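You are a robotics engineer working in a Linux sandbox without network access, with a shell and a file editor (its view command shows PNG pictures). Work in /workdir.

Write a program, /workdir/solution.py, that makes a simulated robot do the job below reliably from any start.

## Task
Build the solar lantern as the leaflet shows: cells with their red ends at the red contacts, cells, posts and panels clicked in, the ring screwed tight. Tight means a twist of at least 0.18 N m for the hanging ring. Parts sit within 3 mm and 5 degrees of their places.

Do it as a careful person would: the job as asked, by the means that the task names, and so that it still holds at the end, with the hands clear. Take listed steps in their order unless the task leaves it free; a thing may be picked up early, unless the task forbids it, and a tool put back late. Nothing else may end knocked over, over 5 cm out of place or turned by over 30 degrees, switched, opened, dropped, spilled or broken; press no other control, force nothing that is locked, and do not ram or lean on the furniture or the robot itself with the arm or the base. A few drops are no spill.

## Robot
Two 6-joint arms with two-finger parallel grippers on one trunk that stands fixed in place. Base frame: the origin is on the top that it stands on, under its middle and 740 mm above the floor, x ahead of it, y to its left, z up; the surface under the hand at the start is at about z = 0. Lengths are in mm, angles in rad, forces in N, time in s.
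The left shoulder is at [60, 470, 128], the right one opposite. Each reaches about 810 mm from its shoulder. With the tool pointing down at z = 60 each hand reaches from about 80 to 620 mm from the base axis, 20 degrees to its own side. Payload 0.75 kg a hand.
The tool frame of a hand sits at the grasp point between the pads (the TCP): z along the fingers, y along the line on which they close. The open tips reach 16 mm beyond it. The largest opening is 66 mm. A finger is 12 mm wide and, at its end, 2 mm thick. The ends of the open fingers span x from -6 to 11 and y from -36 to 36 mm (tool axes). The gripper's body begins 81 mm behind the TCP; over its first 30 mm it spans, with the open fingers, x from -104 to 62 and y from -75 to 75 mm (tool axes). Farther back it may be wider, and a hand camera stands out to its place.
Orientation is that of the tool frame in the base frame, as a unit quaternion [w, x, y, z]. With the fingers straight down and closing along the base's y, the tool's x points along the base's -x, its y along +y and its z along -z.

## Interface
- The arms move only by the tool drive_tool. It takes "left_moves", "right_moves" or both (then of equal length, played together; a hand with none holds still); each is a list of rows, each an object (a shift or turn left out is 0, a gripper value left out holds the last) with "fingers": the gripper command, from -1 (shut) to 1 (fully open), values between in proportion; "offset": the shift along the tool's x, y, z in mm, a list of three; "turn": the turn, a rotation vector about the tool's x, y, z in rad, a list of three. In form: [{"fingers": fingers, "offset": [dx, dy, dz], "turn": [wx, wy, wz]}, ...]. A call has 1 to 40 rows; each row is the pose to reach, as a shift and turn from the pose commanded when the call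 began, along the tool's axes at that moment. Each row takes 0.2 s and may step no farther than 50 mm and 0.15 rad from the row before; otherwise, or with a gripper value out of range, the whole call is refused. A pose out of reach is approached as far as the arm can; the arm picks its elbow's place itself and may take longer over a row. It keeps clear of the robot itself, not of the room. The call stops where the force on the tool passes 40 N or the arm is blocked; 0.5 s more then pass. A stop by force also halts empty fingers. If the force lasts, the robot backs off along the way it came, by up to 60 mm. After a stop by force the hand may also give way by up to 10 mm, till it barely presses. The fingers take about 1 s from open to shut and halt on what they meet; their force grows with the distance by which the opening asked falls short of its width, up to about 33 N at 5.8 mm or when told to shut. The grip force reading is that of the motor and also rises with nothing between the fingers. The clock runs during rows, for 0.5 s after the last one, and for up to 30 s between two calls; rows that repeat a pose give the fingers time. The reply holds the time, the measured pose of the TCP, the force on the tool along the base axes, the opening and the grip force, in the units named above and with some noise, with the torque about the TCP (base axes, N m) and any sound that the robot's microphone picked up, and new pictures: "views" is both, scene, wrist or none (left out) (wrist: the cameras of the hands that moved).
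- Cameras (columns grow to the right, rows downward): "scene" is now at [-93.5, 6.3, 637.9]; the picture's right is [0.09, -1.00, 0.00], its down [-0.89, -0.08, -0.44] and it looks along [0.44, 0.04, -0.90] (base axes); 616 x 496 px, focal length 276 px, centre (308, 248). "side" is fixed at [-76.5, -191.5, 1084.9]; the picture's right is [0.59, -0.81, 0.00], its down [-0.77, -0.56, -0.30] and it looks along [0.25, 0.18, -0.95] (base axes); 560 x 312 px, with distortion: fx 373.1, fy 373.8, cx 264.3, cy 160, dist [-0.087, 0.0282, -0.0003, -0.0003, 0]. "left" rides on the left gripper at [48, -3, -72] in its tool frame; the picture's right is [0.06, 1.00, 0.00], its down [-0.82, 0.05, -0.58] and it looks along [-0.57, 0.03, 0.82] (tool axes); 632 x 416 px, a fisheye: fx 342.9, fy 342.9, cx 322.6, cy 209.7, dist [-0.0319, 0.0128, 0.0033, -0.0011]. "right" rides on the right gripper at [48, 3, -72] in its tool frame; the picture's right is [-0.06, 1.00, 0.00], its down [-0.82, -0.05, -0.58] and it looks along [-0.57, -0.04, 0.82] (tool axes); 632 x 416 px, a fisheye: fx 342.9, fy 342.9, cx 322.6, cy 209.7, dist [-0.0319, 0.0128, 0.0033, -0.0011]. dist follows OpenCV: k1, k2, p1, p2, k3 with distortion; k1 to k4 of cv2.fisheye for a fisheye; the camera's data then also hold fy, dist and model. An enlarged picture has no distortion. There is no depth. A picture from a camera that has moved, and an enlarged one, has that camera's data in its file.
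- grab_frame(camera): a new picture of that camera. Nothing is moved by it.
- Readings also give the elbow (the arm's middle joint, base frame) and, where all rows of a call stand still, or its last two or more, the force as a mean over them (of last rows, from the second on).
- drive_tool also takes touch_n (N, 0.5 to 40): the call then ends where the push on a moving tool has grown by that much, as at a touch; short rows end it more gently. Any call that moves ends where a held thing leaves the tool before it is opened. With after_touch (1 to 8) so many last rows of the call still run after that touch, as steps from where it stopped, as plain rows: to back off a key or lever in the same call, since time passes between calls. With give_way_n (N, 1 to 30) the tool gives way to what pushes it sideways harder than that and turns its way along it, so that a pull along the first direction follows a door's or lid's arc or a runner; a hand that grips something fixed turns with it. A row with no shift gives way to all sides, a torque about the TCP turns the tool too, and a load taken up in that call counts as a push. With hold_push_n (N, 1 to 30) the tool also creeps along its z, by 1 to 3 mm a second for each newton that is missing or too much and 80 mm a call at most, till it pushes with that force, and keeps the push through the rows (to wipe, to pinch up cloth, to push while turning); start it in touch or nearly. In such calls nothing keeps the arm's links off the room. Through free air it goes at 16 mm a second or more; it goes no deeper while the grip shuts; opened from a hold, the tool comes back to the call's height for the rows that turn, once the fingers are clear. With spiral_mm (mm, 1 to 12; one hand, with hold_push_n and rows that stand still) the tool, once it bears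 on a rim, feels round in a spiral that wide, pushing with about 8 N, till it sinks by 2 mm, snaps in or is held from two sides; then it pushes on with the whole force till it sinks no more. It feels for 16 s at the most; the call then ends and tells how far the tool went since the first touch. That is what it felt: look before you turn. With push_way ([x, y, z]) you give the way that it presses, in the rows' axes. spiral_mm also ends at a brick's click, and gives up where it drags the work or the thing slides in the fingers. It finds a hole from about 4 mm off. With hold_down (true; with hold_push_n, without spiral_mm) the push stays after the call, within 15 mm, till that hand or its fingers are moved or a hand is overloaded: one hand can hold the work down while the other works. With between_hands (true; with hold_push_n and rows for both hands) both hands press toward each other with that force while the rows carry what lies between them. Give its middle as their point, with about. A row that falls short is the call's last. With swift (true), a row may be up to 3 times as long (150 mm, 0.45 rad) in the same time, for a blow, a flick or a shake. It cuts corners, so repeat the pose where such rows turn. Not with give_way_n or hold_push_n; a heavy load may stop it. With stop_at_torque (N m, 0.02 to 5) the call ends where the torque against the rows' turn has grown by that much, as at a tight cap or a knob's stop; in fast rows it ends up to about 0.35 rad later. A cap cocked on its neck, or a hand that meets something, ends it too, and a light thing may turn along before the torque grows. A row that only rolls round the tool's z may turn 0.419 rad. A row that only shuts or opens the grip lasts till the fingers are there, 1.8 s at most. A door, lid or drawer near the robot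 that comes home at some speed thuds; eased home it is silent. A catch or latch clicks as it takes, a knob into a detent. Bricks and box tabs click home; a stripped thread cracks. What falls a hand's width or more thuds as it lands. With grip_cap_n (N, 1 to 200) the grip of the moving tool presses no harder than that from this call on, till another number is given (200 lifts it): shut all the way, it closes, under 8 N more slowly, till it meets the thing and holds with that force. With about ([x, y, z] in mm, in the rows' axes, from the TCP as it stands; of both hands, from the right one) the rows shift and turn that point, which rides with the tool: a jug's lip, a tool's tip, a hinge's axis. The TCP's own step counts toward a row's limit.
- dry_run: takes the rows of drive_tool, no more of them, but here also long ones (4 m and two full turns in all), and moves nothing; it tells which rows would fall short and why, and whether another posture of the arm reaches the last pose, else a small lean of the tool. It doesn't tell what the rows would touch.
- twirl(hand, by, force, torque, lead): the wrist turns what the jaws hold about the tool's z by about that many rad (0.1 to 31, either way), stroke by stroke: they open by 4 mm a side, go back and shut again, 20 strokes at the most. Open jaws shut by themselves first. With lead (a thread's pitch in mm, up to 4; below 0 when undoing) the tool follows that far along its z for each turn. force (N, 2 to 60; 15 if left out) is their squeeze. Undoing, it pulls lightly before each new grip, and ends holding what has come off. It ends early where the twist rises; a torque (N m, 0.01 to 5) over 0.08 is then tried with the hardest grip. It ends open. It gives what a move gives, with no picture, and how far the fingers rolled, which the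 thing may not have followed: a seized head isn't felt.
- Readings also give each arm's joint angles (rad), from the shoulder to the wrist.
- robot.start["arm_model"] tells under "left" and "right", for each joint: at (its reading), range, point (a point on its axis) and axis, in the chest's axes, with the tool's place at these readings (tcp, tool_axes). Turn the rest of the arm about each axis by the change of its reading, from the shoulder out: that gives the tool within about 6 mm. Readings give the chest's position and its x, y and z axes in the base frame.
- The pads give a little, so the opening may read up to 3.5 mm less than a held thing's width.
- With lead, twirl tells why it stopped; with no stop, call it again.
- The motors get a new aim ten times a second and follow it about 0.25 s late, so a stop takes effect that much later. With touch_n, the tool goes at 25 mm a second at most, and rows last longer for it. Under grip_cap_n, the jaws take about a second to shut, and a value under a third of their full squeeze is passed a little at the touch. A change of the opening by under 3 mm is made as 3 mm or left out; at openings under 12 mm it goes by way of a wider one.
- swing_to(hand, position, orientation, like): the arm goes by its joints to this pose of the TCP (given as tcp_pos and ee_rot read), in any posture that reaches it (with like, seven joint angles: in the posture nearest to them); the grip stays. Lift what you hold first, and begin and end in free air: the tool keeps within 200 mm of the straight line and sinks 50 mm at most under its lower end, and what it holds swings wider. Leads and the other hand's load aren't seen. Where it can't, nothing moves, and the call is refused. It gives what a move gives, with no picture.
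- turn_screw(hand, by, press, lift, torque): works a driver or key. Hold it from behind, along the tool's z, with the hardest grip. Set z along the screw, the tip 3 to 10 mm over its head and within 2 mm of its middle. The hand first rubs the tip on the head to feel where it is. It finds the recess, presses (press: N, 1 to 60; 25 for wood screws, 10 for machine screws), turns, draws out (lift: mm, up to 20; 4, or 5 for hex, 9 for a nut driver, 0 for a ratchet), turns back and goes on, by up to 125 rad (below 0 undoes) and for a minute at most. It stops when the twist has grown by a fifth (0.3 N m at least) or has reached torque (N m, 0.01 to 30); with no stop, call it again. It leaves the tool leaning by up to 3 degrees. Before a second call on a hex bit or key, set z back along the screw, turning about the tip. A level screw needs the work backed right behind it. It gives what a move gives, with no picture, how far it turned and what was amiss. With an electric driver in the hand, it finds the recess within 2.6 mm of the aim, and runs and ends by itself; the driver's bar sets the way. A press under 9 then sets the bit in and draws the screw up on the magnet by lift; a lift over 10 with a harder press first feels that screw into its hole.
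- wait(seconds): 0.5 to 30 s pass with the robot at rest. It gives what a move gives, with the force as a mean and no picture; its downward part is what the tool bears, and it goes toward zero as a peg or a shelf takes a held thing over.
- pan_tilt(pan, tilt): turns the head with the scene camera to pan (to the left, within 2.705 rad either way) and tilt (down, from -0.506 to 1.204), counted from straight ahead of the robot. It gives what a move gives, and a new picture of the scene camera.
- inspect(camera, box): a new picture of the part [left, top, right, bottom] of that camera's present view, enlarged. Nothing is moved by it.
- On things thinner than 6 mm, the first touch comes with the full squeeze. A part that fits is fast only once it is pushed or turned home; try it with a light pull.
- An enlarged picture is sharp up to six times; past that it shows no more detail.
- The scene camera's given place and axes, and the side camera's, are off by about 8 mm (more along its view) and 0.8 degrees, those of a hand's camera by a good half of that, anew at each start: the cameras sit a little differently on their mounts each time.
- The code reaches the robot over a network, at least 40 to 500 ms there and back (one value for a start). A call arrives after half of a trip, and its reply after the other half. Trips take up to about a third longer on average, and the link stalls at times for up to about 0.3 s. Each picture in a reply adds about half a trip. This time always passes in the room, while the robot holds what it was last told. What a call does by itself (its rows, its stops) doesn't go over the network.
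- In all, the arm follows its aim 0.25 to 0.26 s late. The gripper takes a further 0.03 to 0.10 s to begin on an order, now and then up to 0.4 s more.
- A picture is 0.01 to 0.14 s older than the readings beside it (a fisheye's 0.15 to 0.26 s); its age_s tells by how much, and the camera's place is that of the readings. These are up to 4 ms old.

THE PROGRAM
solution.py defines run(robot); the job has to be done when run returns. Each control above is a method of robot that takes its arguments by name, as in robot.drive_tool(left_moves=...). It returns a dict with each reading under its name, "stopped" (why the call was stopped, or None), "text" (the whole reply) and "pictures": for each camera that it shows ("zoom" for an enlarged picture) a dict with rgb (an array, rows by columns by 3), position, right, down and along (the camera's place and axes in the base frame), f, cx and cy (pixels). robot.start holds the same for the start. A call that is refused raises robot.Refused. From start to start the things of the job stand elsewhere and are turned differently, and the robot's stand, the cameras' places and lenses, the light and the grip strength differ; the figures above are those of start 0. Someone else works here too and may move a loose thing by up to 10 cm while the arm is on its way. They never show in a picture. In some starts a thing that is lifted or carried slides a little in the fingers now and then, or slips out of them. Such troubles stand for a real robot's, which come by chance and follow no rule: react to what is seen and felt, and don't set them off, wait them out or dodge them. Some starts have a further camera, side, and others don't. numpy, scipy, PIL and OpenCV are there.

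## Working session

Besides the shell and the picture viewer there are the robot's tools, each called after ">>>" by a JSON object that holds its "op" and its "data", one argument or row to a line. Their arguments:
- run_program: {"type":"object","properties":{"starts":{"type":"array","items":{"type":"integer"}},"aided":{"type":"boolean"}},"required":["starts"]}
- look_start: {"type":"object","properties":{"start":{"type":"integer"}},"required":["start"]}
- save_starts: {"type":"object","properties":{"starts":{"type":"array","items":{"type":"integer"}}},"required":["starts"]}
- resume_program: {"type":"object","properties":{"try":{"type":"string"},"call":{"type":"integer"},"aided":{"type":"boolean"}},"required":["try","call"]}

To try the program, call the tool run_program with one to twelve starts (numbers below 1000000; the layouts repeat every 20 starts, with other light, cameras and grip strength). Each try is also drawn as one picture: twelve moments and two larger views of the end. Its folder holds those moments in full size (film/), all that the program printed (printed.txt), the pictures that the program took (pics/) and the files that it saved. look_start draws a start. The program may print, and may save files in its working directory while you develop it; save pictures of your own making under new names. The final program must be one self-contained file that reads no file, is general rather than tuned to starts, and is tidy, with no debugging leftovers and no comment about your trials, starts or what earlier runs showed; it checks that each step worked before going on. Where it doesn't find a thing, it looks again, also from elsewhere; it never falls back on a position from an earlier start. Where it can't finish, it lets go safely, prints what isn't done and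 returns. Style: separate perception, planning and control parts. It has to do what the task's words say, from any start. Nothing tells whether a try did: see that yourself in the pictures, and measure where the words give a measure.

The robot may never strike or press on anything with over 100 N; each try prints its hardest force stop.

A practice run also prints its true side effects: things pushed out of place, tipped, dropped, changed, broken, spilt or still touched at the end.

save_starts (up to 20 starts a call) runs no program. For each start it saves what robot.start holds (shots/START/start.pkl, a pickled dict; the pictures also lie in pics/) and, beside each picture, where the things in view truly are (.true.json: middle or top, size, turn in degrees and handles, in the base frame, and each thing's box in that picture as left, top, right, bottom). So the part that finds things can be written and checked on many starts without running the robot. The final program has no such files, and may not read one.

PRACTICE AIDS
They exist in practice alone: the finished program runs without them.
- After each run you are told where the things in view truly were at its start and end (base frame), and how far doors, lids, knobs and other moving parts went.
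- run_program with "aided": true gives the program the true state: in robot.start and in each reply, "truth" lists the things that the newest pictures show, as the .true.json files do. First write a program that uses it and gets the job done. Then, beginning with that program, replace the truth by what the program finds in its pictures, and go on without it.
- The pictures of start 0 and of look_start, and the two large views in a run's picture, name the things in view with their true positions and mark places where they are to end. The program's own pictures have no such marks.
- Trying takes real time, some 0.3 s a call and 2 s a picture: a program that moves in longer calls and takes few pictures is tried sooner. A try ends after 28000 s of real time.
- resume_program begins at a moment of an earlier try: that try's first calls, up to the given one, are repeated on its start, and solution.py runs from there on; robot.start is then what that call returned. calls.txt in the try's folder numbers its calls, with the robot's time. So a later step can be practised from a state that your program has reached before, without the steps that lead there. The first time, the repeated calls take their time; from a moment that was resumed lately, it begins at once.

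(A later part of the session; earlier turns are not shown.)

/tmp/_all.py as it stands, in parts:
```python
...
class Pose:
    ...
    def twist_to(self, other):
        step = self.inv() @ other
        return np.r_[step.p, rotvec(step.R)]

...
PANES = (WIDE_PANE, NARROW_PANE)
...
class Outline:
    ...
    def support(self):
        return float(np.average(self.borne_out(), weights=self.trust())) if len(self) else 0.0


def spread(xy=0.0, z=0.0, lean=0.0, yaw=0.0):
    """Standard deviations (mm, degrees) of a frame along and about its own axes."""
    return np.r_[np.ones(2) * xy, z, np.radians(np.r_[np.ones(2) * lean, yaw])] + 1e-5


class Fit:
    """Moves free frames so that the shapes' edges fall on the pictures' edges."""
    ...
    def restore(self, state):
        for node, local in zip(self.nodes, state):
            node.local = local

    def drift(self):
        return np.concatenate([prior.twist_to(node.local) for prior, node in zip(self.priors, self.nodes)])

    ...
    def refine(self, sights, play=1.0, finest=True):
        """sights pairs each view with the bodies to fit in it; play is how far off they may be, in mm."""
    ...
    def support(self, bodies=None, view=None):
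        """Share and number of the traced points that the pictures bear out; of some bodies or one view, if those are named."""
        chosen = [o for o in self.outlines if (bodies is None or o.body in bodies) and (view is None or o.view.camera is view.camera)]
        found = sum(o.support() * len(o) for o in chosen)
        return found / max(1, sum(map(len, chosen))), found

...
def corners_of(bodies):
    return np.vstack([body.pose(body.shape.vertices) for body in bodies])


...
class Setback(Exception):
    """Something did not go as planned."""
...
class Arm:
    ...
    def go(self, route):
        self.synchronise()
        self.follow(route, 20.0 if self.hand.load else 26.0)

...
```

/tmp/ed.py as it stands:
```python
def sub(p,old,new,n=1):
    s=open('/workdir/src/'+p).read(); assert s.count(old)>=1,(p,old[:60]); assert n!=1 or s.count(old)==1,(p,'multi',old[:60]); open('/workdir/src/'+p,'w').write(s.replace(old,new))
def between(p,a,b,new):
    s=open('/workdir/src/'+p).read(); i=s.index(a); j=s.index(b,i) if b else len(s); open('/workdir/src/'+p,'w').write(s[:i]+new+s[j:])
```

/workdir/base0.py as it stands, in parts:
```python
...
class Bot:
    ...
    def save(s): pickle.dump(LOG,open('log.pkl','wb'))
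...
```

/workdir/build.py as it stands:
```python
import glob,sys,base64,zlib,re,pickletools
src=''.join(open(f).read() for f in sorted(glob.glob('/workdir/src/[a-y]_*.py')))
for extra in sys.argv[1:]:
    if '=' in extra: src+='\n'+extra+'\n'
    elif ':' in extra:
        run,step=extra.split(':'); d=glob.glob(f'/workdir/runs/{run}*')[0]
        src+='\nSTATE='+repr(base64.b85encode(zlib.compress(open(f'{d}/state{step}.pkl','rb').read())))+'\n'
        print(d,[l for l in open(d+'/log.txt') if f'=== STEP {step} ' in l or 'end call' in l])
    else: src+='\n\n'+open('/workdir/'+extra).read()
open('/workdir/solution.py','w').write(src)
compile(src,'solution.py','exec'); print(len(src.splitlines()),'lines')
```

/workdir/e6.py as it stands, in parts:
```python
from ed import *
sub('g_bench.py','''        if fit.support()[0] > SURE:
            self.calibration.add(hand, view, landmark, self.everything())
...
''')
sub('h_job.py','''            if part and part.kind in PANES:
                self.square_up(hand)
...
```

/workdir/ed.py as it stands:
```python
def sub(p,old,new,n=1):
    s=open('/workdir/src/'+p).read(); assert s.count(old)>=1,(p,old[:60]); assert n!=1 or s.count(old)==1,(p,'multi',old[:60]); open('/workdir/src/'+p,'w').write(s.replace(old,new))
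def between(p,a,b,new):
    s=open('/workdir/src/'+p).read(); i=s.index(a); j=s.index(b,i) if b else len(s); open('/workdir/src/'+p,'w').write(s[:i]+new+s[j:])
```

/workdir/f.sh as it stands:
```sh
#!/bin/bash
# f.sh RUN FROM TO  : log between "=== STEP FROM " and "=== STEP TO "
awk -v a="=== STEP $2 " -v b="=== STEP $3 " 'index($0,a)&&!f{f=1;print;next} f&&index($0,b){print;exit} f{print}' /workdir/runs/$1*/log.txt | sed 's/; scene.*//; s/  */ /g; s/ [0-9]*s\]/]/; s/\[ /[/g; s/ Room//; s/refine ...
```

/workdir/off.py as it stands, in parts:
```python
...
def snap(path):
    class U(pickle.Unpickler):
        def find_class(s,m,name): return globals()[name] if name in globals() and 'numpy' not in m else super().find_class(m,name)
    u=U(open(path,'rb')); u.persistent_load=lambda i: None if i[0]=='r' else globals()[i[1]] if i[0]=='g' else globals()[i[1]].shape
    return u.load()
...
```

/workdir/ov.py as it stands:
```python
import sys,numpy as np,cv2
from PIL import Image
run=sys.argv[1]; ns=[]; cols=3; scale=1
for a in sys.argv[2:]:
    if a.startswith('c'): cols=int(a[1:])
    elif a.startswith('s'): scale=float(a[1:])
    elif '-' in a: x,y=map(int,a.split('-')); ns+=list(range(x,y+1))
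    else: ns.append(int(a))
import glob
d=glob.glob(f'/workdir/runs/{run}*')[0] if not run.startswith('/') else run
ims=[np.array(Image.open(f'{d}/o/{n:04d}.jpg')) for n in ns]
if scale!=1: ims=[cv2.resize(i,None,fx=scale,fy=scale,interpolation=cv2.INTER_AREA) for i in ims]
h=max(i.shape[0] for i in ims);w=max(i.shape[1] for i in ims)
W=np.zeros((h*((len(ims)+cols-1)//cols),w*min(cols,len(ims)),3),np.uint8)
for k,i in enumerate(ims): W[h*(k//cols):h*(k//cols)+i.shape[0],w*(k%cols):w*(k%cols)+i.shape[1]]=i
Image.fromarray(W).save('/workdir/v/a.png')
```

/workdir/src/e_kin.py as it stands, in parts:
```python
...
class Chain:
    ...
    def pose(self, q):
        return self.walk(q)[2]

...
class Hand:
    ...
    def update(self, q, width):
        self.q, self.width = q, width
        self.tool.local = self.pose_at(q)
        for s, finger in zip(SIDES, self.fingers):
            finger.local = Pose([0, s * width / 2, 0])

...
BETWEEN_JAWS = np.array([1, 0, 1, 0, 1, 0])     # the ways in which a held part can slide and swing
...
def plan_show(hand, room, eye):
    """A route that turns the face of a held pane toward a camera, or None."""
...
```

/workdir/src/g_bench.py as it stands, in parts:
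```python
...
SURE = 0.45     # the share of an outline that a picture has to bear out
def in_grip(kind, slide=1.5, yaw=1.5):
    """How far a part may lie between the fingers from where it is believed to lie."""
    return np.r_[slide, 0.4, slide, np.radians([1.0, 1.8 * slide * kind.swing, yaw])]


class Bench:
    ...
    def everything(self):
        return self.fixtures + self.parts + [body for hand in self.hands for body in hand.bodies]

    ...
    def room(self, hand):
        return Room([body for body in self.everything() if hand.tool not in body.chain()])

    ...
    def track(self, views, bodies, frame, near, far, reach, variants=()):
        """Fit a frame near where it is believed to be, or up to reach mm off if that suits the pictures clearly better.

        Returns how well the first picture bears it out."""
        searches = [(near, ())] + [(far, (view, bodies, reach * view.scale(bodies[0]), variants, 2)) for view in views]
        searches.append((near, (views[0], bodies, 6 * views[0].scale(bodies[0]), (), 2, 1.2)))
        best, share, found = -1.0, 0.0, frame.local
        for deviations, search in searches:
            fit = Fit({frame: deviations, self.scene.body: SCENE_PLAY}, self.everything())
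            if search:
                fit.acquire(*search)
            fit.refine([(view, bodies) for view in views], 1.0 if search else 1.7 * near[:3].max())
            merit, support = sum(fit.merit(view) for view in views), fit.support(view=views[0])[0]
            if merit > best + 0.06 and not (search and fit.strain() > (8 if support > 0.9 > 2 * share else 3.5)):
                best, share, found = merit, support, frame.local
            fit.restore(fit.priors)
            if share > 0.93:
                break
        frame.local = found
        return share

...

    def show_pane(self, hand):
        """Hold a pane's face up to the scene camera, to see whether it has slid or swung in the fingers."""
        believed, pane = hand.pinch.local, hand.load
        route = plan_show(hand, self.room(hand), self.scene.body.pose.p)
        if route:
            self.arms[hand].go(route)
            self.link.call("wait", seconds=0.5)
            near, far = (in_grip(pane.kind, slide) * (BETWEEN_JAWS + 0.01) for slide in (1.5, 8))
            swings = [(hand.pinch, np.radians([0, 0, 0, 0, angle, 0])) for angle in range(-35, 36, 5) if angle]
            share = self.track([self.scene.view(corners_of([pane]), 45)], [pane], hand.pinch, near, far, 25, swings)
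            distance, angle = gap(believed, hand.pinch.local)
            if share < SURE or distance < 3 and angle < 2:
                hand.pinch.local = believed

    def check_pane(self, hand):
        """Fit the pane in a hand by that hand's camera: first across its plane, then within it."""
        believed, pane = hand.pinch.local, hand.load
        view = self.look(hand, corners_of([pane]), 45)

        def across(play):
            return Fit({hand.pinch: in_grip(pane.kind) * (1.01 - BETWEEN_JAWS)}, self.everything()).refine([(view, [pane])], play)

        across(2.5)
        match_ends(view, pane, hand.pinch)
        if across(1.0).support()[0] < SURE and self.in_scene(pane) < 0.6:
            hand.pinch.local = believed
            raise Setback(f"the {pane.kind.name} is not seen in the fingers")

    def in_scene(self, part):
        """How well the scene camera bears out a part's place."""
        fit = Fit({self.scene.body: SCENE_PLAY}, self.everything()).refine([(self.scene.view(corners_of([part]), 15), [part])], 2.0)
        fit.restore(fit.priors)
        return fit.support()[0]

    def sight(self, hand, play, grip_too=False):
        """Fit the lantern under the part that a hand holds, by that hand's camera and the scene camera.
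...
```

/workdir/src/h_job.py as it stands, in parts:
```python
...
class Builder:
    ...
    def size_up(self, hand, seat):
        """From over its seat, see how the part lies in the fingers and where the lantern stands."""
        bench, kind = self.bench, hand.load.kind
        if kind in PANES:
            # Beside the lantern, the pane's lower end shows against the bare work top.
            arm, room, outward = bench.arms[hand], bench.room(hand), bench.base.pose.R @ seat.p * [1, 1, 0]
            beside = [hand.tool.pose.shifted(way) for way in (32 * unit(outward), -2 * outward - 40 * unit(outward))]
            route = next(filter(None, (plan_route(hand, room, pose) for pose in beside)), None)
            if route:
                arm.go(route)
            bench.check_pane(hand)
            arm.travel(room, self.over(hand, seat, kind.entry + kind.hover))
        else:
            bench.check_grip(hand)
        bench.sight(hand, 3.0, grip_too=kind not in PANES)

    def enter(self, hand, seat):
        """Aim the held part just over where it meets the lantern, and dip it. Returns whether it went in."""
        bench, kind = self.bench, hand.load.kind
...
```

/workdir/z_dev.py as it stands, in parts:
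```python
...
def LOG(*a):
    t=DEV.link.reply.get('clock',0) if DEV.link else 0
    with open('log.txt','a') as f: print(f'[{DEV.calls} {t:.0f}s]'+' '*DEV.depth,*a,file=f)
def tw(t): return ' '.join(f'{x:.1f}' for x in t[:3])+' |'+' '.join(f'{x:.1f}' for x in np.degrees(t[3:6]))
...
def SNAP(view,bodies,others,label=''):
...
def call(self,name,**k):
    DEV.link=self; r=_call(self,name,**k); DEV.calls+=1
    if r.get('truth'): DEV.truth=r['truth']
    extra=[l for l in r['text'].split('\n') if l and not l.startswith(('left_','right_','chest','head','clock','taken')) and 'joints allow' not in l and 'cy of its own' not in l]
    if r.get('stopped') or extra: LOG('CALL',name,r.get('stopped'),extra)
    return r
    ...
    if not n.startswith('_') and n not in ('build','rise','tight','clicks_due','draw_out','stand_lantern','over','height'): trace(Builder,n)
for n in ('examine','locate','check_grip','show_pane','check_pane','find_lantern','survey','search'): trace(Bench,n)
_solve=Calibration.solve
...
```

View /workdir/v/a.png

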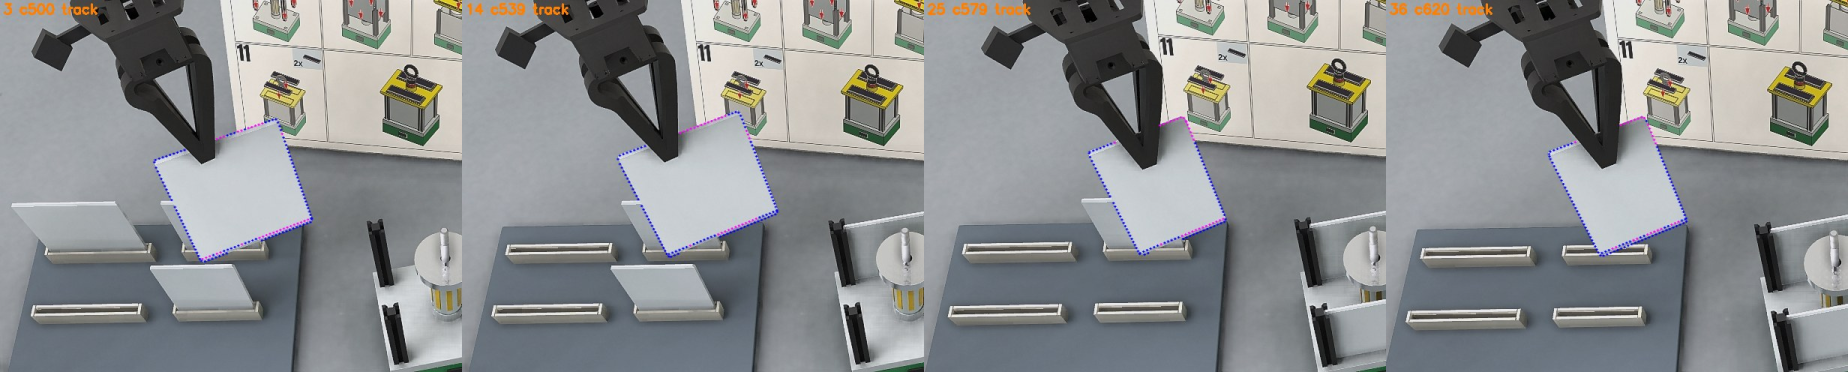

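```bash
cd /workdir && python3 ov.py 051_start101 4 5 7 9 c4 s0.75; cat > t_face2.py <<'EOF'
exec(open('/workdir/off.py').read()); LOG=lambda *a:None
ims=[]
for f in sorted(glob.glob('runs/051*/k/*_track_pane.pkl')):
    b,views,bodies,frame,*a=snap(f)
    if len(views)>1: continue
    hand=next(h for h in b.hands if h.load); pane=hand.load; true=hand.pinch.local; t0=hand.tool.local
    fit=Fit({hand.tool:spread(2.5,2.5,.3,.3)},b.everything()).refine([(views[0],hand.fingers)],3.0)
    print('fingers',fit.support(),tw(fit.drift()))
    b.track(views,bodies,frame,*a); print('  pane',tw(true.twist_to(hand.pinch.local)))
    n=SNAP(views[0],hand.fingers+[pane],b.everything()); ims.append(np.array(Image.open(f'o/{n:04d}.jpg'))[80:400,150:480])
Image.fromarray(np.hstack(ims)).resize((1980,480)).save('v/b.png')
EOF
python3 t_face2.py
```

```text
fingers (0.8064516129032262, 25.00000000000001) 0.1 0.6 -1.9 |-0.0 0.1 -0.0
  pane -0.7 -0.0 1.8 |0.0 2.1 -0.0
fingers (0.7741935483870973, 24.000000000000018) 0.2 0.7 -1.9 |-0.0 0.1 -0.0
  pane -3.0 -0.0 -0.5 |0.0 0.1 0.0
fingers (0.7741935483870973, 24.000000000000018) 0.4 0.7 -1.8 |-0.0 0.2 -0.0
  pane -0.4 -0.0 -0.1 |0.0 -0.3 -0.0
fingers (0.7741935483870973, 24.000000000000018) 0.3 0.6 -1.7 |-0.0 0.1 -0.0
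  pane -0.3 -0.0 -0.2 |0.0 -0.1 -0.0
```

View /workdir/v/a.png

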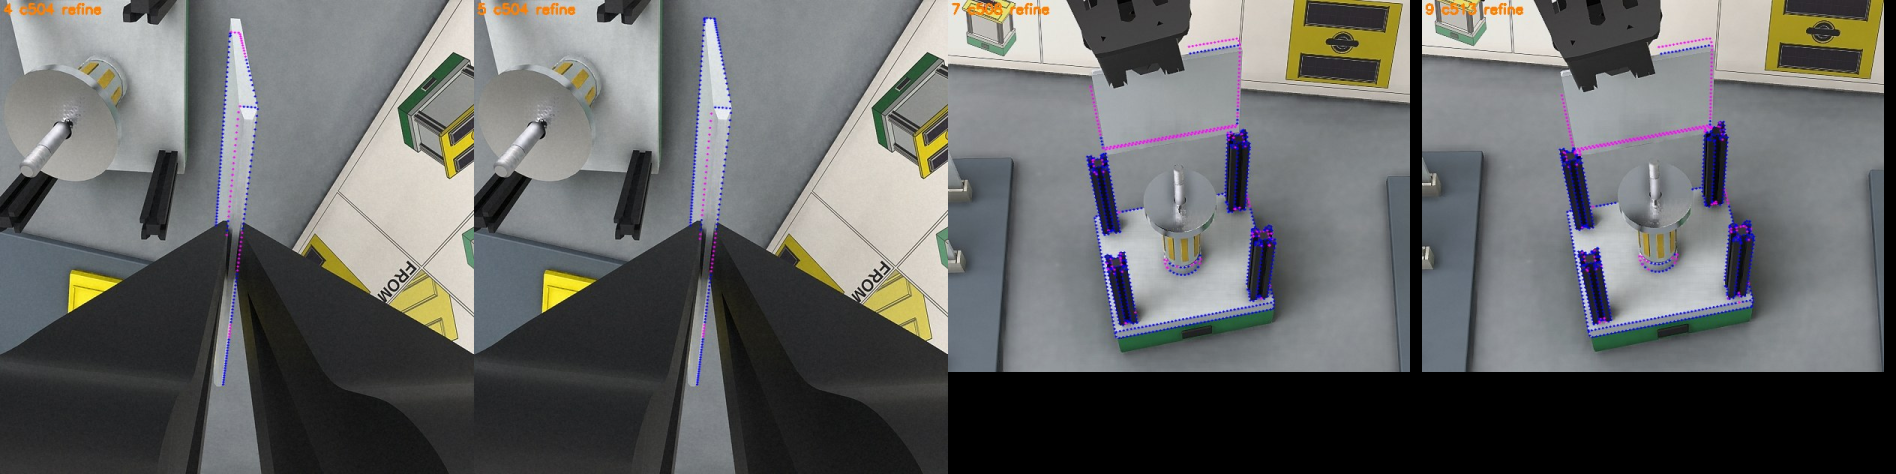

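View /workdir/v/b.png

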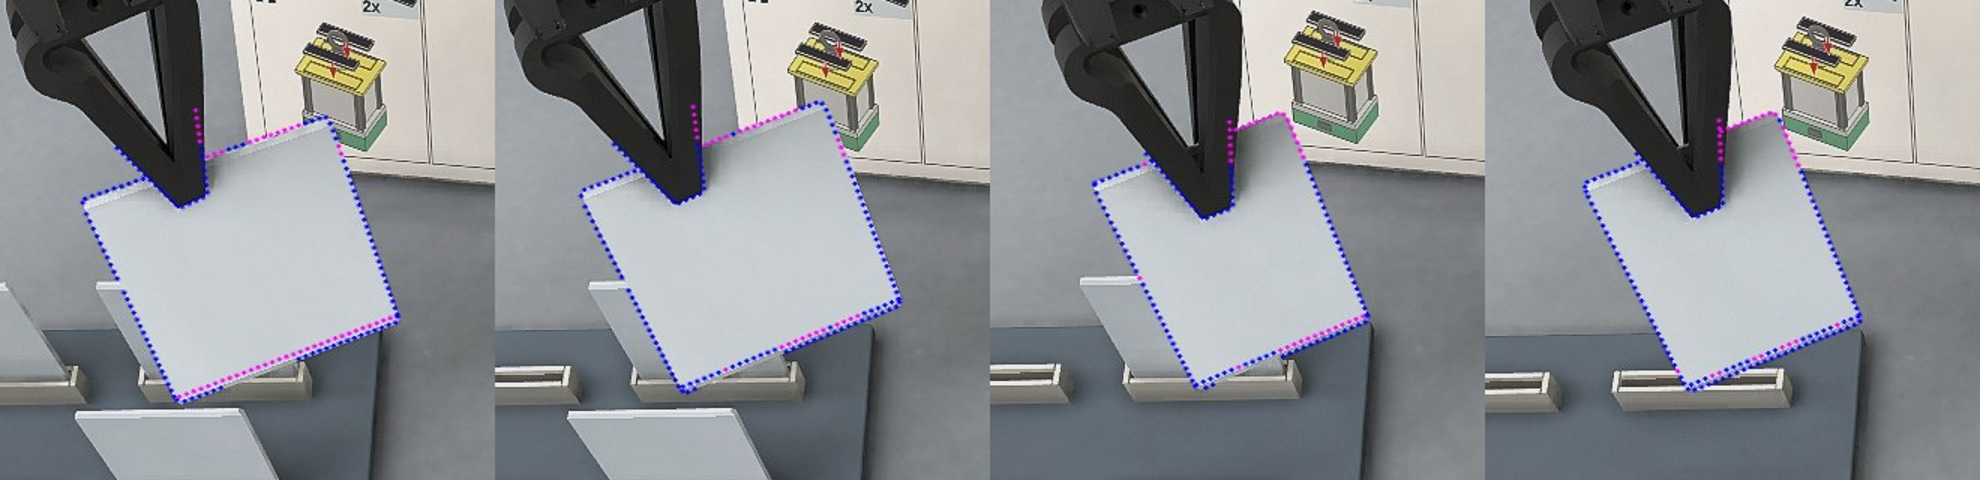

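```bash
cd /workdir && cat > /tmp/p.py <<'EOF'
from ed import *
between('g_bench.py','    def show_pane(self, hand):','    def check_pane(self','''    def show_pane(self, hand):
        """Hold a pane's face up to the scene camera, and fit it within its plane, as measured from the fingers."""
        believed, pane = hand.pinch.local, hand.load
        route = plan_show(hand, self.room(hand), self.scene.body.pose.p)
        if not route:
            return
        self.arms[hand].go(route)
        self.link.call("wait", seconds=0.5)
        view = self.scene.view(corners_of([pane]), 45)
        Fit({hand.tool: spread(2.5, 2.5, 0.3, 0.3)}, self.everything()).refine([(view, hand.fingers)], 3.0)
        near, far = (in_grip(pane.kind, slide) * (BETWEEN_JAWS + 0.01) for slide in (1.5, 8))
        swings = [(hand.pinch, np.radians([0, 0, 0, 0, angle, 0])) for angle in range(-35, 36, 5) if angle]
        if self.track([view], [pane], hand.pinch, near, far, 25, swings) < SURE:
            hand.pinch.local = believed
        hand.update(hand.q, hand.width)

''')
sub('h_job.py','''        bench.sight(hand, 3.0, grip_too=kind not in PANES)
''','''        bench.sight(hand, 3.0, grip_too=kind not in PANES)
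        if kind in PANES and self.setbacks % 2 == 0 and bench.in_scene(hand.load) < 0.35:
            raise Setback(f"the {kind.name} has slid in the fingers")
''')
EOF
python3 /tmp/p.py; sed -i "s/'show_pane','check_pane'/'show_pane','in_scene','check_pane'/" z_dev.py; python3 build.py z_dev.py x_job.py STOP=11 049_start101:9
```

```text
/workdir/runs/049_start101 ['[487 827s] === STEP 9 call 487 real 992 setbacks 0\n', '[563 938s] === STEP 9 call 563 real 1137 setbacks 2\n', '[1127 2240s] end call 1127 real 2145\n']
2842 lines
```

>>> {"op": "resume_program", "data": {
  "try": "049_start101",
  "call": 487,
  "aided": true
}}

```text
start 101: the program ran to its end; ended at 982 s after 94 calls; force stops 0; side effects: none; picture: runs/052_start101/film.png
truly, at the start (base frame, mm): lantern base middle [227.0, -4.0, 80.0], turned -77.0 degrees; lantern deck middle [105.0, -210.0, 22.0], turned -90.0 degrees; led column middle [255.0, -330.0, 36.0], turned -90.0 degrees; mirror cone middle [195.0, -330.0, 15.0], turned -90.0 degrees; wide frosted pane middle [201.0, 335.0, 50.0], turned -88.0 degrees; narrow frosted pane middle [205.0, 225.0, 50.0], turned -88.0 degrees; wide frosted pane middle [261.0, 337.0, 50.0], turned -88.0 degrees; narrow frosted pane middle [265.0, 227.0, 50.0], turned -88.0 degrees; lantern roof middle [230.0, -210.0, 20.0], turned -90.0 degrees; red seal middle [130.0, -330.0, 12.0], turned -90.0 degrees; lantern cell middle [39.0, 328.0, 20.0], turned -88.0 degrees; lantern cell middle [44.0, 218.0, 20.0], turned -88.0 degrees; corner post middle [118.0, 351.0, 55.0], turned -88.0 degrees; corner post middle [120.0, 301.0, 55.0], turned -88.0 degrees; corner post middle [122.0, 251.0, 55.0], turned -88.0 degrees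; corner post middle [124.0, 202.0, 55.0], turned -88.0 degrees
truly, at the end (base frame, mm): lantern base middle [198.0, 26.0, 80.0], turned -77.0 degrees; lantern deck middle [199.0, 26.0, 38.0], turned 103.0 degrees; led column middle [199.0, 26.0, 80.0], turned 147.0 degrees; mirror cone middle [199.0, 26.0, 115.0], turned 162.0 degrees; wide frosted pane middle [234.0, 34.0, 82.0], turned -77.0 degrees; narrow frosted pane middle [205.0, 225.0, 50.0], turned -88.0 degrees; wide frosted pane middle [163.0, 18.0, 82.0], turned -77.0 degrees; narrow frosted pane middle [265.0, 227.0, 50.0], turned -88.0 degrees; lantern roof middle [230.0, -210.0, 20.0], turned -90.0 degrees; red seal middle [130.0, -330.0, 12.0], turned -90.0 degrees; corner post middle [153.0, 63.0, 78.0], turned -77.0 degrees; corner post middle [223.0, 79.0, 78.0], turned -77.0 degrees; corner post middle [174.0, -27.0, 78.0], turned -167.0 degrees; corner post middle [244.0, -10.0, 78.0], turned -76.0 degrees; hanging ring middle [75.0, -330.0, 34.0], turned -90.0 degrees; solar panel middle [22.0, -192.0, 19.0], turned -90.0 degrees
Step 11: the wide pane has slid in the fingers.
done 11 unheard 0
```

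```bash
cd /workdir && W=170 ./f.sh 052_start101 9 14 'XXXX' | grep -E 'track|ends|STEP|!| R |in_scene |enter [TF]' | cut -c1-150; python3 build.py z_dev.py x_job.py STOP=11 050_start101:9r3
```

```text
[487] === STEP 9 call 487 real 0 setbacks 0
[492] track wide pane [1, 2] 0.99/206 1.00/164 => -2.3 1.2 0.8 |-1.2 0.0 -0.1
[500] R [3] finger 0.78/25, finger 0.00/0 ; left.tool 0.2 0.6 -1.9 |-0.0 0.2 -0.0
[500] track wide pane [4] 0.81/124 | 0.82/125 | 0.81/123 => -1.1 -0.0 -0.1 |0.0 -0.5 -0.0
[504] R [5] wide pane 0.85/176 ; pinch 0.0 0.3 -0.0 |0.1 0.0 -0.0
[504] ends -0.5 0.0 0.0 |0.0 0.7 -0.0
[504] R [6] wide pane 0.86/176 ; pinch 0.0 0.0 0.0 |0.0 0.0 -0.0
[508] R [7, 8] deck 0.78/215, post 0.91/320, post 0.92/168, post 0.89/281, post 0.92/134, wide pane 0.78/124 ; base -1.0 -0.0 -0.2 |-0.0 0.3 0.1
[508] > in_scene wide pane
[509] R [9] wide pane 0.70/177 
[509] < in_scene 0.51 
[514] R [10, 11] deck 0.79/222, post 0.82/331, post 0.93/166, post 0.90/252, post 0.88/135, wide pane 0.81/132 ; base -0.1 -0.0 0.0 |-0.0 0.3 0.0
[516] < enter True 
[524] R [12, 13] deck 0.83/346, post 0.86/530, post 0.88/151, post 0.87/142, post 0.86/212, wide pane 0.65/45 ; base 0.6 0.2 0.2 |-0.0 0.1 0.4
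[527] === STEP 10 call 527 real 37 setbacks 0
[532] track wide pane [14, 15] 0.96/251 0.94/152 => -1.9 4.4 0.6 |0.0 -0.2 0.1
[541] R [16] finger 0.81/25, finger 0.00/0 ; left.tool 0.4 0.5 -1.8 |-0.0 0.1 -0.0
[541] track wide pane [17] 0.44/66 | 0.83/130 | 0.83/128 WIDE => -1.6 -0.0 5.7 |0.0 3.8 -0.0
[545] R [18] wide pane 0.86/165 ; pinch 0.0 0.1 0.0 |-0.0 0.0 0.3
[545] ends -0.2 0.0 3.0 |-0.0 3.0 -0.0
[545] R [19] wide pane 0.93/184 ; pinch 0.0 0.3 0.0 |0.2 0.0 -0.4
[549] R [20, 21] deck 0.84/347, post 0.75/19, post 0.92/425, post 0.91/164, post 0.91/182, wide pane 0.65/132 ; base 0.0 0.3 -0.0 |0.0 0.2 -0.1
[549] > in_scene wide pane
[550] R [22] wide pane 0.60/147 
[550] < in_scene 0.22 
[550] ! size_up the wide pane has slid in the fingers
[550] ! enter the wide pane has slid in the fingers
[550] ! insert the wide pane has slid in the fingers
[550] ! install the wide pane has slid in the fingers
[550] === STEP 10r1 call 550
[552] track deck [23] 0.90/765 | 0.89/763 | 0.89/765 => -0.9 -0.2 0.4 |-0.1 -0.0 0.0
[552] === STEP 10 call 552 real 64 setbacks 1
[555] R [24] finger 0.79/26, finger 0.00/0 ; left.tool 0.1 0.5 -1.8 |-0.0 0.2 -0.1
[555] track wide pane [25] 0.84/132 | 0.84/132 | 0.84/132 => 0.2 -0.0 -0.0 |0.0 -0.5 -0.0
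[559] R [26] wide pane 0.91/188 ; pinch -0.0 -0.0 -0.0 |-0.1 0.0 0.1
[559] ends 0.0 0.0 0.0 |-0.0 0.7 0.0
[559] R [27] wide pane 0.93/193 ; pinch -0.0 -0.0 -0.0 |0.0 -0.0 -0.1
[563] R [28, 29] deck 0.84/349, post 0.74/19, post 0.92/422, post 0.92/166, post 0.91/181, wide pane 0.66/137 ; base 0.5 0.1 -0.2 |0.0 0.3 -0.0
[568] R [30, 31] deck 0.84/337, post 0.00/0, post 0.93/409, post 0.92/168, post 0.92/240, wide pane 0.68/135 ; base 0.1 0.3 -0.1 |0.1 0.3 -0.0
[570] < enter True 
[578] R [32, 33] deck 0.81/327, post 0.00/0, post 0.87/171, post 0.86/60, post 0.89/585, wide pane 0.64/51 ; base 0.4 -0.6 0.4 |0.0 0.3 0.0
/workdir/runs/050_start101 ['[582 990s] === STEP 9r3 call 582\n', '[688 1263s] end call 688 real 551\n']
2842 lines
```

>>> {"op": "resume_program", "data": {
  "try": "050_start101",
  "call": 582,
  "aided": true
}}

```text
start 101: the program ran to its end; ended at 1197 s after 113 calls; force stops 0; side effects: none; picture: runs/053_start101/film.png
truly, at the start (base frame, mm): lantern base middle [227.0, -4.0, 80.0], turned -77.0 degrees; lantern deck middle [105.0, -210.0, 22.0], turned -90.0 degrees; led column middle [255.0, -330.0, 36.0], turned -90.0 degrees; mirror cone middle [195.0, -330.0, 15.0], turned -90.0 degrees; wide frosted pane middle [201.0, 335.0, 50.0], turned -88.0 degrees; narrow frosted pane middle [205.0, 225.0, 50.0], turned -88.0 degrees; wide frosted pane middle [261.0, 337.0, 50.0], turned -88.0 degrees; narrow frosted pane middle [265.0, 227.0, 50.0], turned -88.0 degrees; lantern roof middle [230.0, -210.0, 20.0], turned -90.0 degrees; red seal middle [130.0, -330.0, 12.0], turned -90.0 degrees; lantern cell middle [39.0, 328.0, 20.0], turned -88.0 degrees; lantern cell middle [44.0, 218.0, 20.0], turned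 -88.0 degrees; corner post middle [118.0, 351.0, 55.0], turned -88.0 degrees; corner post middle [120.0, 301.0, 55.0], turned -88.0 degrees; corner post middle [122.0, 251.0, 55.0], turned -88.0 degrees; corner post middle [124.0, 202.0, 55.0], turned -88.0 degrees
truly, at the end (base frame, mm): lantern base middle [197.0, 26.0, 80.0], turned -77.0 degrees; lantern deck middle [198.0, 27.0, 38.0], turned 103.0 degrees; led column middle [198.0, 26.0, 80.0], turned 149.0 degrees; mirror cone middle [198.0, 26.0, 115.0], turned 168.0 degrees; wide frosted pane middle [233.0, 35.0, 82.0], turned -77.0 degrees; narrow frosted pane middle [205.0, 225.0, 50.0], turned -88.0 degrees; wide frosted pane middle [164.0, 18.0, 82.0], turned -77.0 degrees; narrow frosted pane middle [265.0, 227.0, 50.0], turned -88.0 degrees; lantern roof middle [230.0, -210.0, 20.0], turned -90.0 degrees; red seal middle [130.0, -330.0, 12.0], turned -90.0 degrees; corner post middle [153.0, 63.0, 78.0], turned -77.0 degrees; corner post middle [223.0, 80.0, 78.0], turned -77.0 degrees; corner post middle [174.0, -26.0, 78.0], turned -167.0 degrees; corner post middle [244.0, -10.0, 78.0], turned -78.0 degrees; hanging ring middle [75.0, -330.0, 34.0], turned -90.0 degrees; solar panel middle [22.0, -192.0, 19.0], turned -90.0 degrees
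Step 11: the wide pane has slid in the fingers.
done 11 unheard 0
```

```bash
cd /workdir && W=170 ./f.sh 053_start101 9r3 14 'XXXX' | grep -E 'track|ends|STEP|!|in_scene |enter [TF]|heard|square|clicks' | cut -c1-150
```

```text
[582] === STEP 9r3 call 582
[582] > square_up left
[592] track deck [1] 0.89/740 | 0.89/739 | 0.89/739 => -0.1 -0.4 0.3 |0.0 0.0 -0.0
[592] === STEP 9 call 592 real 63 setbacks 3
[595] track wide pane [3] 0.12/18 | 0.90/113 | 0.15/22 WIDE => 3.0 -0.0 -15.2 |0.0 30.8 0.0
[599] ends -3.0 -0.0 0.0 |-0.0 0.7 -0.0
[610] < enter True 
[630] CALL drive_tool None ['heard: snap']
[639] CALL drive_tool None ['heard: snap']
[641] clicks 6
[641] === STEP 10 call 641 real 122 setbacks 0
[646] track wide pane [12, 13] 0.97/256 0.94/148 => -2.2 4.0 0.8 |-0.1 -0.3 0.2
[654] track wide pane [15] 0.78/118 | 0.78/118 | 0.79/119 => -1.6 -0.0 -0.1 |0.0 -0.3 -0.0
[658] ends -0.5 -0.0 0.0 |-0.0 0.5 -0.0
[662] > in_scene wide pane
[663] < in_scene 0.15 
[663] ! size_up the wide pane has slid in the fingers
[663] ! enter the wide pane has slid in the fingers
[663] ! insert the wide pane has slid in the fingers
[663] ! install the wide pane has slid in the fingers
[663] === STEP 10r1 call 663
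[665] track deck [21] 0.88/749 | 0.88/749 | 0.88/749 => -1.0 0.1 0.3 |0.0 0.0 0.1
[665] === STEP 10 call 665 real 151 setbacks 1
[668] track wide pane [23] 0.81/125 | 0.82/128 | 0.81/125 => 0.0 -0.0 2.8 |0.0 1.4 -0.0
[672] ends -0.2 -0.0 0.5 |-0.0 0.7 -0.0
[684] < enter True 
[695] clicks 6
```

```bash
cd /workdir && grep -A1 '> in_scene' runs/053*/log.txt | cut -c1-90; cat > /tmp/p.py <<'EOF'
from ed import *
sub('g_bench.py','''        fit.restore(fit.priors)
        return fit.support()[0]
''','''        share = fit.support()[0]
        fit.restore(fit.priors)
        return share
''')
EOF
python3 /tmp/p.py; W=160 ./f.sh 049_start98 16 16r1 'XXXX' | tail -42
```

```text
[662 1139s]     > in_scene wide pane
[663 1139s]      refine [20] wide pane 0.72/197 ; scene 1.2 0.2 2.6 |0.0 0.0 0.0
[1029] < press int64 30.58 F[-2.4 -2.3 30.4] w0.0
[1030] < relax F[-0.4 -1.8 -0.9] w0.0
[1031] < slide (241.5,34.8,178.5 y-110.6 l155.3) miss [0.66 -0.55 -0.85][-0.22 0.01 -0.2 ] F[-5.1 -11.2 -3.8] w0.0
[1031] > push post
[1031] > touch
[1033] < travel (340.0,-423.0,240.0 y-170.5 l180.0) miss [-0.28 -0.24 0.06][0.02 -0.02 0.05] F[6. 1. 3.7] w0.0
[1034] > push post
[1034] > touch
[1036] > push post
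[1036] > touch
[1038] < travel (183.8,-22.4,166.0 y-105.4 l180.0) miss [0.32 -0.67 -1.01][-0.14 0.04 -0.3 ] F[-1.7 -9.1 -2.6] w0.0
[1039] < slide (183.8,-22.4,151.0 y-105.4 l180.0) miss [-0.84 -0.49 1.02][-0.02 0.11 0.13] F[0.9 2.2 2.6] w0.0
[1040] < slide (183.8,-22.4,151.0 y-105.4 l180.0) miss [0.09 0.38 -0.99][-0.02 0.03 0.09] F[-1.2 -6.1 -0.2] w0.0
[1041] < slide (183.8,-22.4,144.0 y-105.4 l180.0) miss [0.32 0.84 4.76][0.44 -0.14 0.1 ] F[1.2 6.4 10.4] w0.0
[1041] < touch right 
[1041] > press_home right 22
[1042] < press int64 7.44 F[-2.5 -5.1 4.8] w0.0
[1043] < press int64 9.91 F[-1.4 -6.2 7.6] w0.0
[1044] < press int64 14.92 F[-0.5 0.5 14.9] w0.0
[1045] < press int64 19.29 F[0.4 1.8 19.2] w0.0
[1046] < press int64 19.20 F[-2.1 -5.4 18.3] w0.0
[1047] < relax F[0.7 1.3 -1. ] w0.0
[1048] < slide (184.4,-21.4,173.9 y-105.4 l179.8) miss [0.26 0.06 -1.2 ][-0.19 0.09 0.13] F[0.4 1.2 -4.8] w0.0
[1048] > push post
[1048] > touch
[1050] < travel (158.9,66.3,166.0 y-100.4 l180.0) miss [-1.23 0.96 1.54][-0. -0. 0.02] F[-0.4 -13.4 -3.7] w0.0
[1051] < slide (158.9,66.3,151.0 y-100.4 l180.0) miss [-1.19 0.69 0.82][0.37 -0.07 0.12] F[3.1 19. 4.1] w0.0
[1052] < slide (158.9,66.3,151.0 y-100.4 l180.0) miss [-0.58 0.12 1.27][-0.02 0.06 0.04] F[-3.1 -16.2 -3.9] w0.0
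[1053] < slide (158.9,66.3,151.0 y-100.4 l180.0) miss [0.11 0.49 0.73][0.23 -0.05 -0.01] F[2.6 18.2 4.6] w0.0
[1054] < slide (158.9,66.3,144.0 y-100.4 l180.0) miss [-0.25 0.32 5.67][0.75 -0.14 0.02] F[1.8 16.3 5.9] w0.0
[1054] < touch right 
[1054] > press_home right 22
[1055] < press int64 15.27 F[-2.5 -15. 1.4] w0.0
[1056] < press int64 13.12 F[-0.5 0.4 13.1] w0.0
[1057] < press int64 17.84 F[-1.8 5.1 17. ] w0.0
[1058] < press int64 18.93 F[-2.9 -11.7 14.6] w0.0
[1059] < press int64 21.08 F[-3. -11.2 17.6] w0.0
[1060] < relax F[-0.7 -6. -4. ] w0.0
[1061] < slide (159.0,66.1,174.9 y-100.5 l179.6) miss [0.51 -0.16 0.18][0.08 -0.14 0.15] F[-2.1 -16.3 -5.2] w0.0
[1061] ! secure the solar panel doesn't click
[1061] ! install the solar panel doesn't click
[1061] === STEP 16r1 call 1061
```

```bash
cd /workdir && W=160 ./f.sh 049_start100 4 4r1 'XXXX' | grep -E 'track| R |dip|!|enter' | tail -40;  W=160 ./f.sh 049_start107 14 14r1 'XXXX' | tail -32
```

```text
[305] track mirror cone [115, 116] 0.80/236 0.96/46 | 0.80/237 0.96/46 | 0.81/238 0.96/46 | 0.80/236 0.96/46 => -0.9 0.4 -0.2 |-0.0 -0.0 0.0
[314] track mirror cone [117, 118] 0.62/217 0.16/0 | 0.62/218 0.11/0 | 0.62/215 0.15/0 | 0.62/219 0.16/0 => 0.8 0.0 0.0 |-0.1 0.0 1.1
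[316] > enter right (-0.0,0.0,107.0 y120.0 l0.0)
[319] track mirror cone [119, 120] 0.55/190 0.69/20 | 0.18/58 0.19/6 | 0.54/188 0.72/21 | 0.07/25 0.20/7 => -0.0 -0.0 0.0 |-0.1 0.1 0.7
[322] R [121, 122] deck 0.98/559, base 0.98/324, LED column 0.76/111, mirror cone 0.52/155 ; base 0.6 -0.7 -0.4 |-0.5 -0.4 0.1
[326] < dip (201.1,18.1,180.2 y51.3 l168.5) 7 miss [-0.79 -2. 5.94]  F[-2.5 -11.1 -4.7] w44.8 load(2.0,-1.9,165.9 y119.9 l0.2)
[329] R [123, 124] deck 0.98/580, base 0.99/325, LED column 0.75/110, mirror cone 0.60/12 ; base 0.1 -0.1 -0.4 |-0.5 -0.5 -0.1
[330] < dip (201.0,18.1,180.1 y51.3 l168.5) 3.50 miss [-0.19 -1.21 2.67]  F[-2.1 -11.2 -3.7] w44.8 load(1.5,-1.0,162.7 y120.0 l0.2)
[331] < dip (201.0,18.1,180.1 y51.3 l168.5) -4.50 miss [-0.71 -0.39 -2.81]  F[-2.4 -9.9 -0.6] w44.8 load(0.5,-1.2,157.2 y120.0 l0.8)
[332] < dip (201.0,18.1,180.1 y51.3 l168.5) -7 miss [-0.69 -0.3 -2.8 ]  F[-2.6 -11.6 1. ] w44.8 load(0.5,-1.2,157.2 y120.0 l0.8)
[334] < enter False 
[334] > enter right (-0.0,0.0,107.0 y120.0 l0.0)
[337] track mirror cone [125, 126] 0.39/135 0.73/20 | 0.23/81 0.26/8 | 0.40/137 0.72/20 | 0.17/62 0.12/4 => 0.0 0.0 -0.2 |-0.4 -2.6 -0.3
[340] R [127, 128] deck 0.98/559, base 0.99/328, LED column 0.74/112, mirror cone 0.42/124 ; base -0.2 0.4 -0.4 |-0.5 -0.4 0.0
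[344] < dip (201.0,18.0,179.6 y51.0 l165.3) 7 miss [-0.99 0.37 8.25]  F[-1.6 -5.4 -0.5] w44.7 load(-0.2,-1.3,168.2 y120.1 l1.1)
[347] R [129, 130] deck 0.98/577, base 1.00/326, LED column 0.71/108, mirror cone 0.00/0 ; base -0.2 -0.5 -0.3 |-0.5 -0.4 0.0
[348] < dip (200.4,18.0,179.8 y51.0 l165.3) 3.50 miss [0.41 -0.71 4.16]  F[-1.8 -6.5 -1.3] w44.7 load(1.3,-0.3,164.2 y120.0 l0.3)
[349] < dip (200.4,18.0,179.8 y51.0 l165.3) -4.50 miss [0.2 0.3 -2.33]  F[-2.3 -8.3 -0.3] w44.7 load(0.2,-0.1,157.7 y120.0 l0.3)
[350] < dip (200.4,18.0,179.8 y51.0 l165.3) -7 miss [0.2 0.41 -2.33]  F[-0.3 -3.7 5.8] w44.7 load(0.1,-0.1,157.7 y120.0 l0.3)
[352] < enter False 
[352] > enter right (-0.0,0.0,107.0 y120.0 l0.0)
[355] track mirror cone [131, 132] 0.45/157 0.08/1 | 0.18/62 0.00/0 | 0.38/136 0.52/9 | 0.12/41 0.00/0 => -0.2 0.0 -0.1 |-0.1 0.2 -0.3
[358] R [133, 134] deck 0.98/566, base 0.99/324, LED column 0.75/112, mirror cone 0.43/121 ; base -0.5 0.5 -0.3 |-0.5 -0.4 -0.2
[360] < dip (201.6,18.9,179.8 y50.4 l165.3) 7 miss [-0.45 -0.8 5.67]  F[-1.9 -9.2 -2.8] w44.5 load(1.3,-0.4,165.7 y120.0 l0.7)
[363] R [135, 136] deck 0.98/578, base 0.99/325, LED column 0.74/111, mirror cone 0.08/0 ; base 0.2 -0.4 -0.4 |-0.5 -0.4 0.0
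[364] < dip (201.3,18.5,179.7 y50.5 l165.3) 3.50 miss [0.14 0.75 4.67]  F[-0.8 -3.5 0.6] w44.5 load(0.0,0.7,164.7 y120.0 l0.8)
[365] < dip (201.3,18.5,179.7 y50.5 l165.3) -4.50 miss [0.08 0.04 -1.92]  F[-1.7 -10. -0.6] w44.5 load(0.6,0.4,158.1 y120.0 l0.3)
[366] < dip (201.3,18.5,179.7 y50.5 l165.3) -7 miss [-0.12 0.24 -2.02]  F[-2. -3.8 5.2] w44.5 load(0.4,0.3,158.0 y120.0 l0.2)
[368] < enter False 
[368] ! insert the mirror cone doesn't enter
[368] ! install the mirror cone doesn't enter
[752] > enter right (0.0,0.0,141.2 y120.0 l0.0)
[752] > size_up right (0.0,0.0,141.2 y120.0 l0.0)
[752] > check_grip right
[755] track seal [244, 245] 0.71/182 0.00/0 | 0.71/182 0.00/0 | 0.72/182 0.00/0 | 0.70/180 0.00/0 => -0.2 0.0 0.3 |0.4 -0.0 0.0
[758] R [246, 247] roof 0.70/245, base 0.99/301, seal 0.69/174 ; base -0.0 -0.0 0.0 |0.3 -0.0 -0.0
[759] < slide (201.3,19.1,192.6 y46.2 l163.4) miss [0.06 0.28 -0.46][-0.23 0.01 -0.07] F[3.1 12.7 2.9] w20.2 load(0.6,-0.1,170.5 y119.9 l1.0)
[760] < dip (201.5,20.3,181.8 y46.4 l164.3) 7 miss [-1.06 -1.08 3.86]  F[-2.7 -9.8 -2.5] w20.2 load(0.8,-1.2,163.9 y120.3 l0.1)
[763] R [248, 249] roof 0.65/241, base 0.99/302, seal 0.00/0 ; base 0.0 -0.2 0.1 |0.3 -0.0 -0.0
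[764] < dip (201.4,20.3,181.8 y46.4 l164.3) 3.50 miss [0.17 -0.2 2.84]  F[-1.9 -6.9 -0.5] w20.2 load(0.2,0.2,162.8 y119.8 l0.2)
[765] < dip (201.4,20.3,181.8 y46.4 l164.3) -4.50 miss [0.21 1.26 -4.06]  F[-2.5 -8.7 -1. ] w20.2 load(-1.2,0.6,155.9 y120.1 l0.4)
[765] < enter True 
[765] > lower right (0.0,0.0,141.2 y120.0 l0.0)
[766] < slide (201.4,20.3,173.0 y46.4 l164.3) miss [0.06 1.3 4.69][0.86 -0.22 -0.01] F[2.7 9.5 3.5] w20.2 load(-1.5,0.6,156.0 y120.0 l0.9)
[767] < slide (201.4,20.3,160.0 y46.4 l164.3) miss [1.18 3.43 15.7 ][2.3 -0.7 0.06] F[0.5 1.7 16.4] w20.1 load(-3.7,2.6,154.1 y120.0 l2.4)
[768] < relax F[0.1 3.1 0.6] w20.1 load(-4.6,2.8,154.4 y120.1 l2.6)
[771] R [250, 251] roof 0.78/197, base 1.00/305, seal 0.00/0 ; base 0.4 0.2 -0.0 |0.3 -0.0 -0.0
[771] < lower False 
[771] > lower right (0.0,0.0,141.2 y120.0 l0.0)
[772] < slide (201.7,20.0,172.9 y46.4 l164.4) miss [-0.22 1.86 3.18][0.54 -0.19 0.15] F[-2.4 -9.7 -2.4] w20.1 load(-2.0,0.5,154.4 y120.2 l0.6)
[773] < slide (201.7,20.0,159.9 y46.4 l164.4) miss [0.28 2.69 15.4 ][1.85 -0.53 0.09] F[0.3 1.3 16.6] w20.1 load(-3.1,1.4,153.7 y120.1 l1.9)
[774] < relax F[1. 3.9 0.5] w20.1 load(-3.8,1.6,154.2 y119.9 l2.2)
[777] R [252, 253] roof 0.74/200, base 0.99/303, seal 0.00/0 ; base -0.4 0.2 -0.0 |0.3 -0.0 0.0
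[777] < lower False 
[777] > lower right (0.0,0.0,141.2 y120.0 l0.0)
[778] < slide (201.7,20.4,172.9 y46.4 l164.4) miss [-0.91 0.62 1.53][0.09 0.1 0.15] F[-3.9 -11.1 -1.4] w20.1 load(-0.9,-0.7,152.7 y120.2 l0.1)
[779] < slide (201.7,20.4,159.9 y46.4 l164.4) miss [-1. 0.35 13.94][1.43 -0.41 0.19] F[-2.4 -0.8 17.8] w20.1 load(-1.1,-0.5,152.3 y120.2 l1.5)
[780] < relax F[-0.4 2.5 -2.4] w20.1 load(-0.1,-2.3,143.5 y120.3 l0.4)
[783] R [254, 255] roof 0.65/157, base 0.94/324, seal 0.00/0 ; base -0.9 0.3 -0.1 |-0.1 -0.2 -0.1
[783] < lower False 
[783] ! insert the seal doesn't go home
[783] ! install the seal doesn't go home
[783] === STEP 14r1 call 783
```

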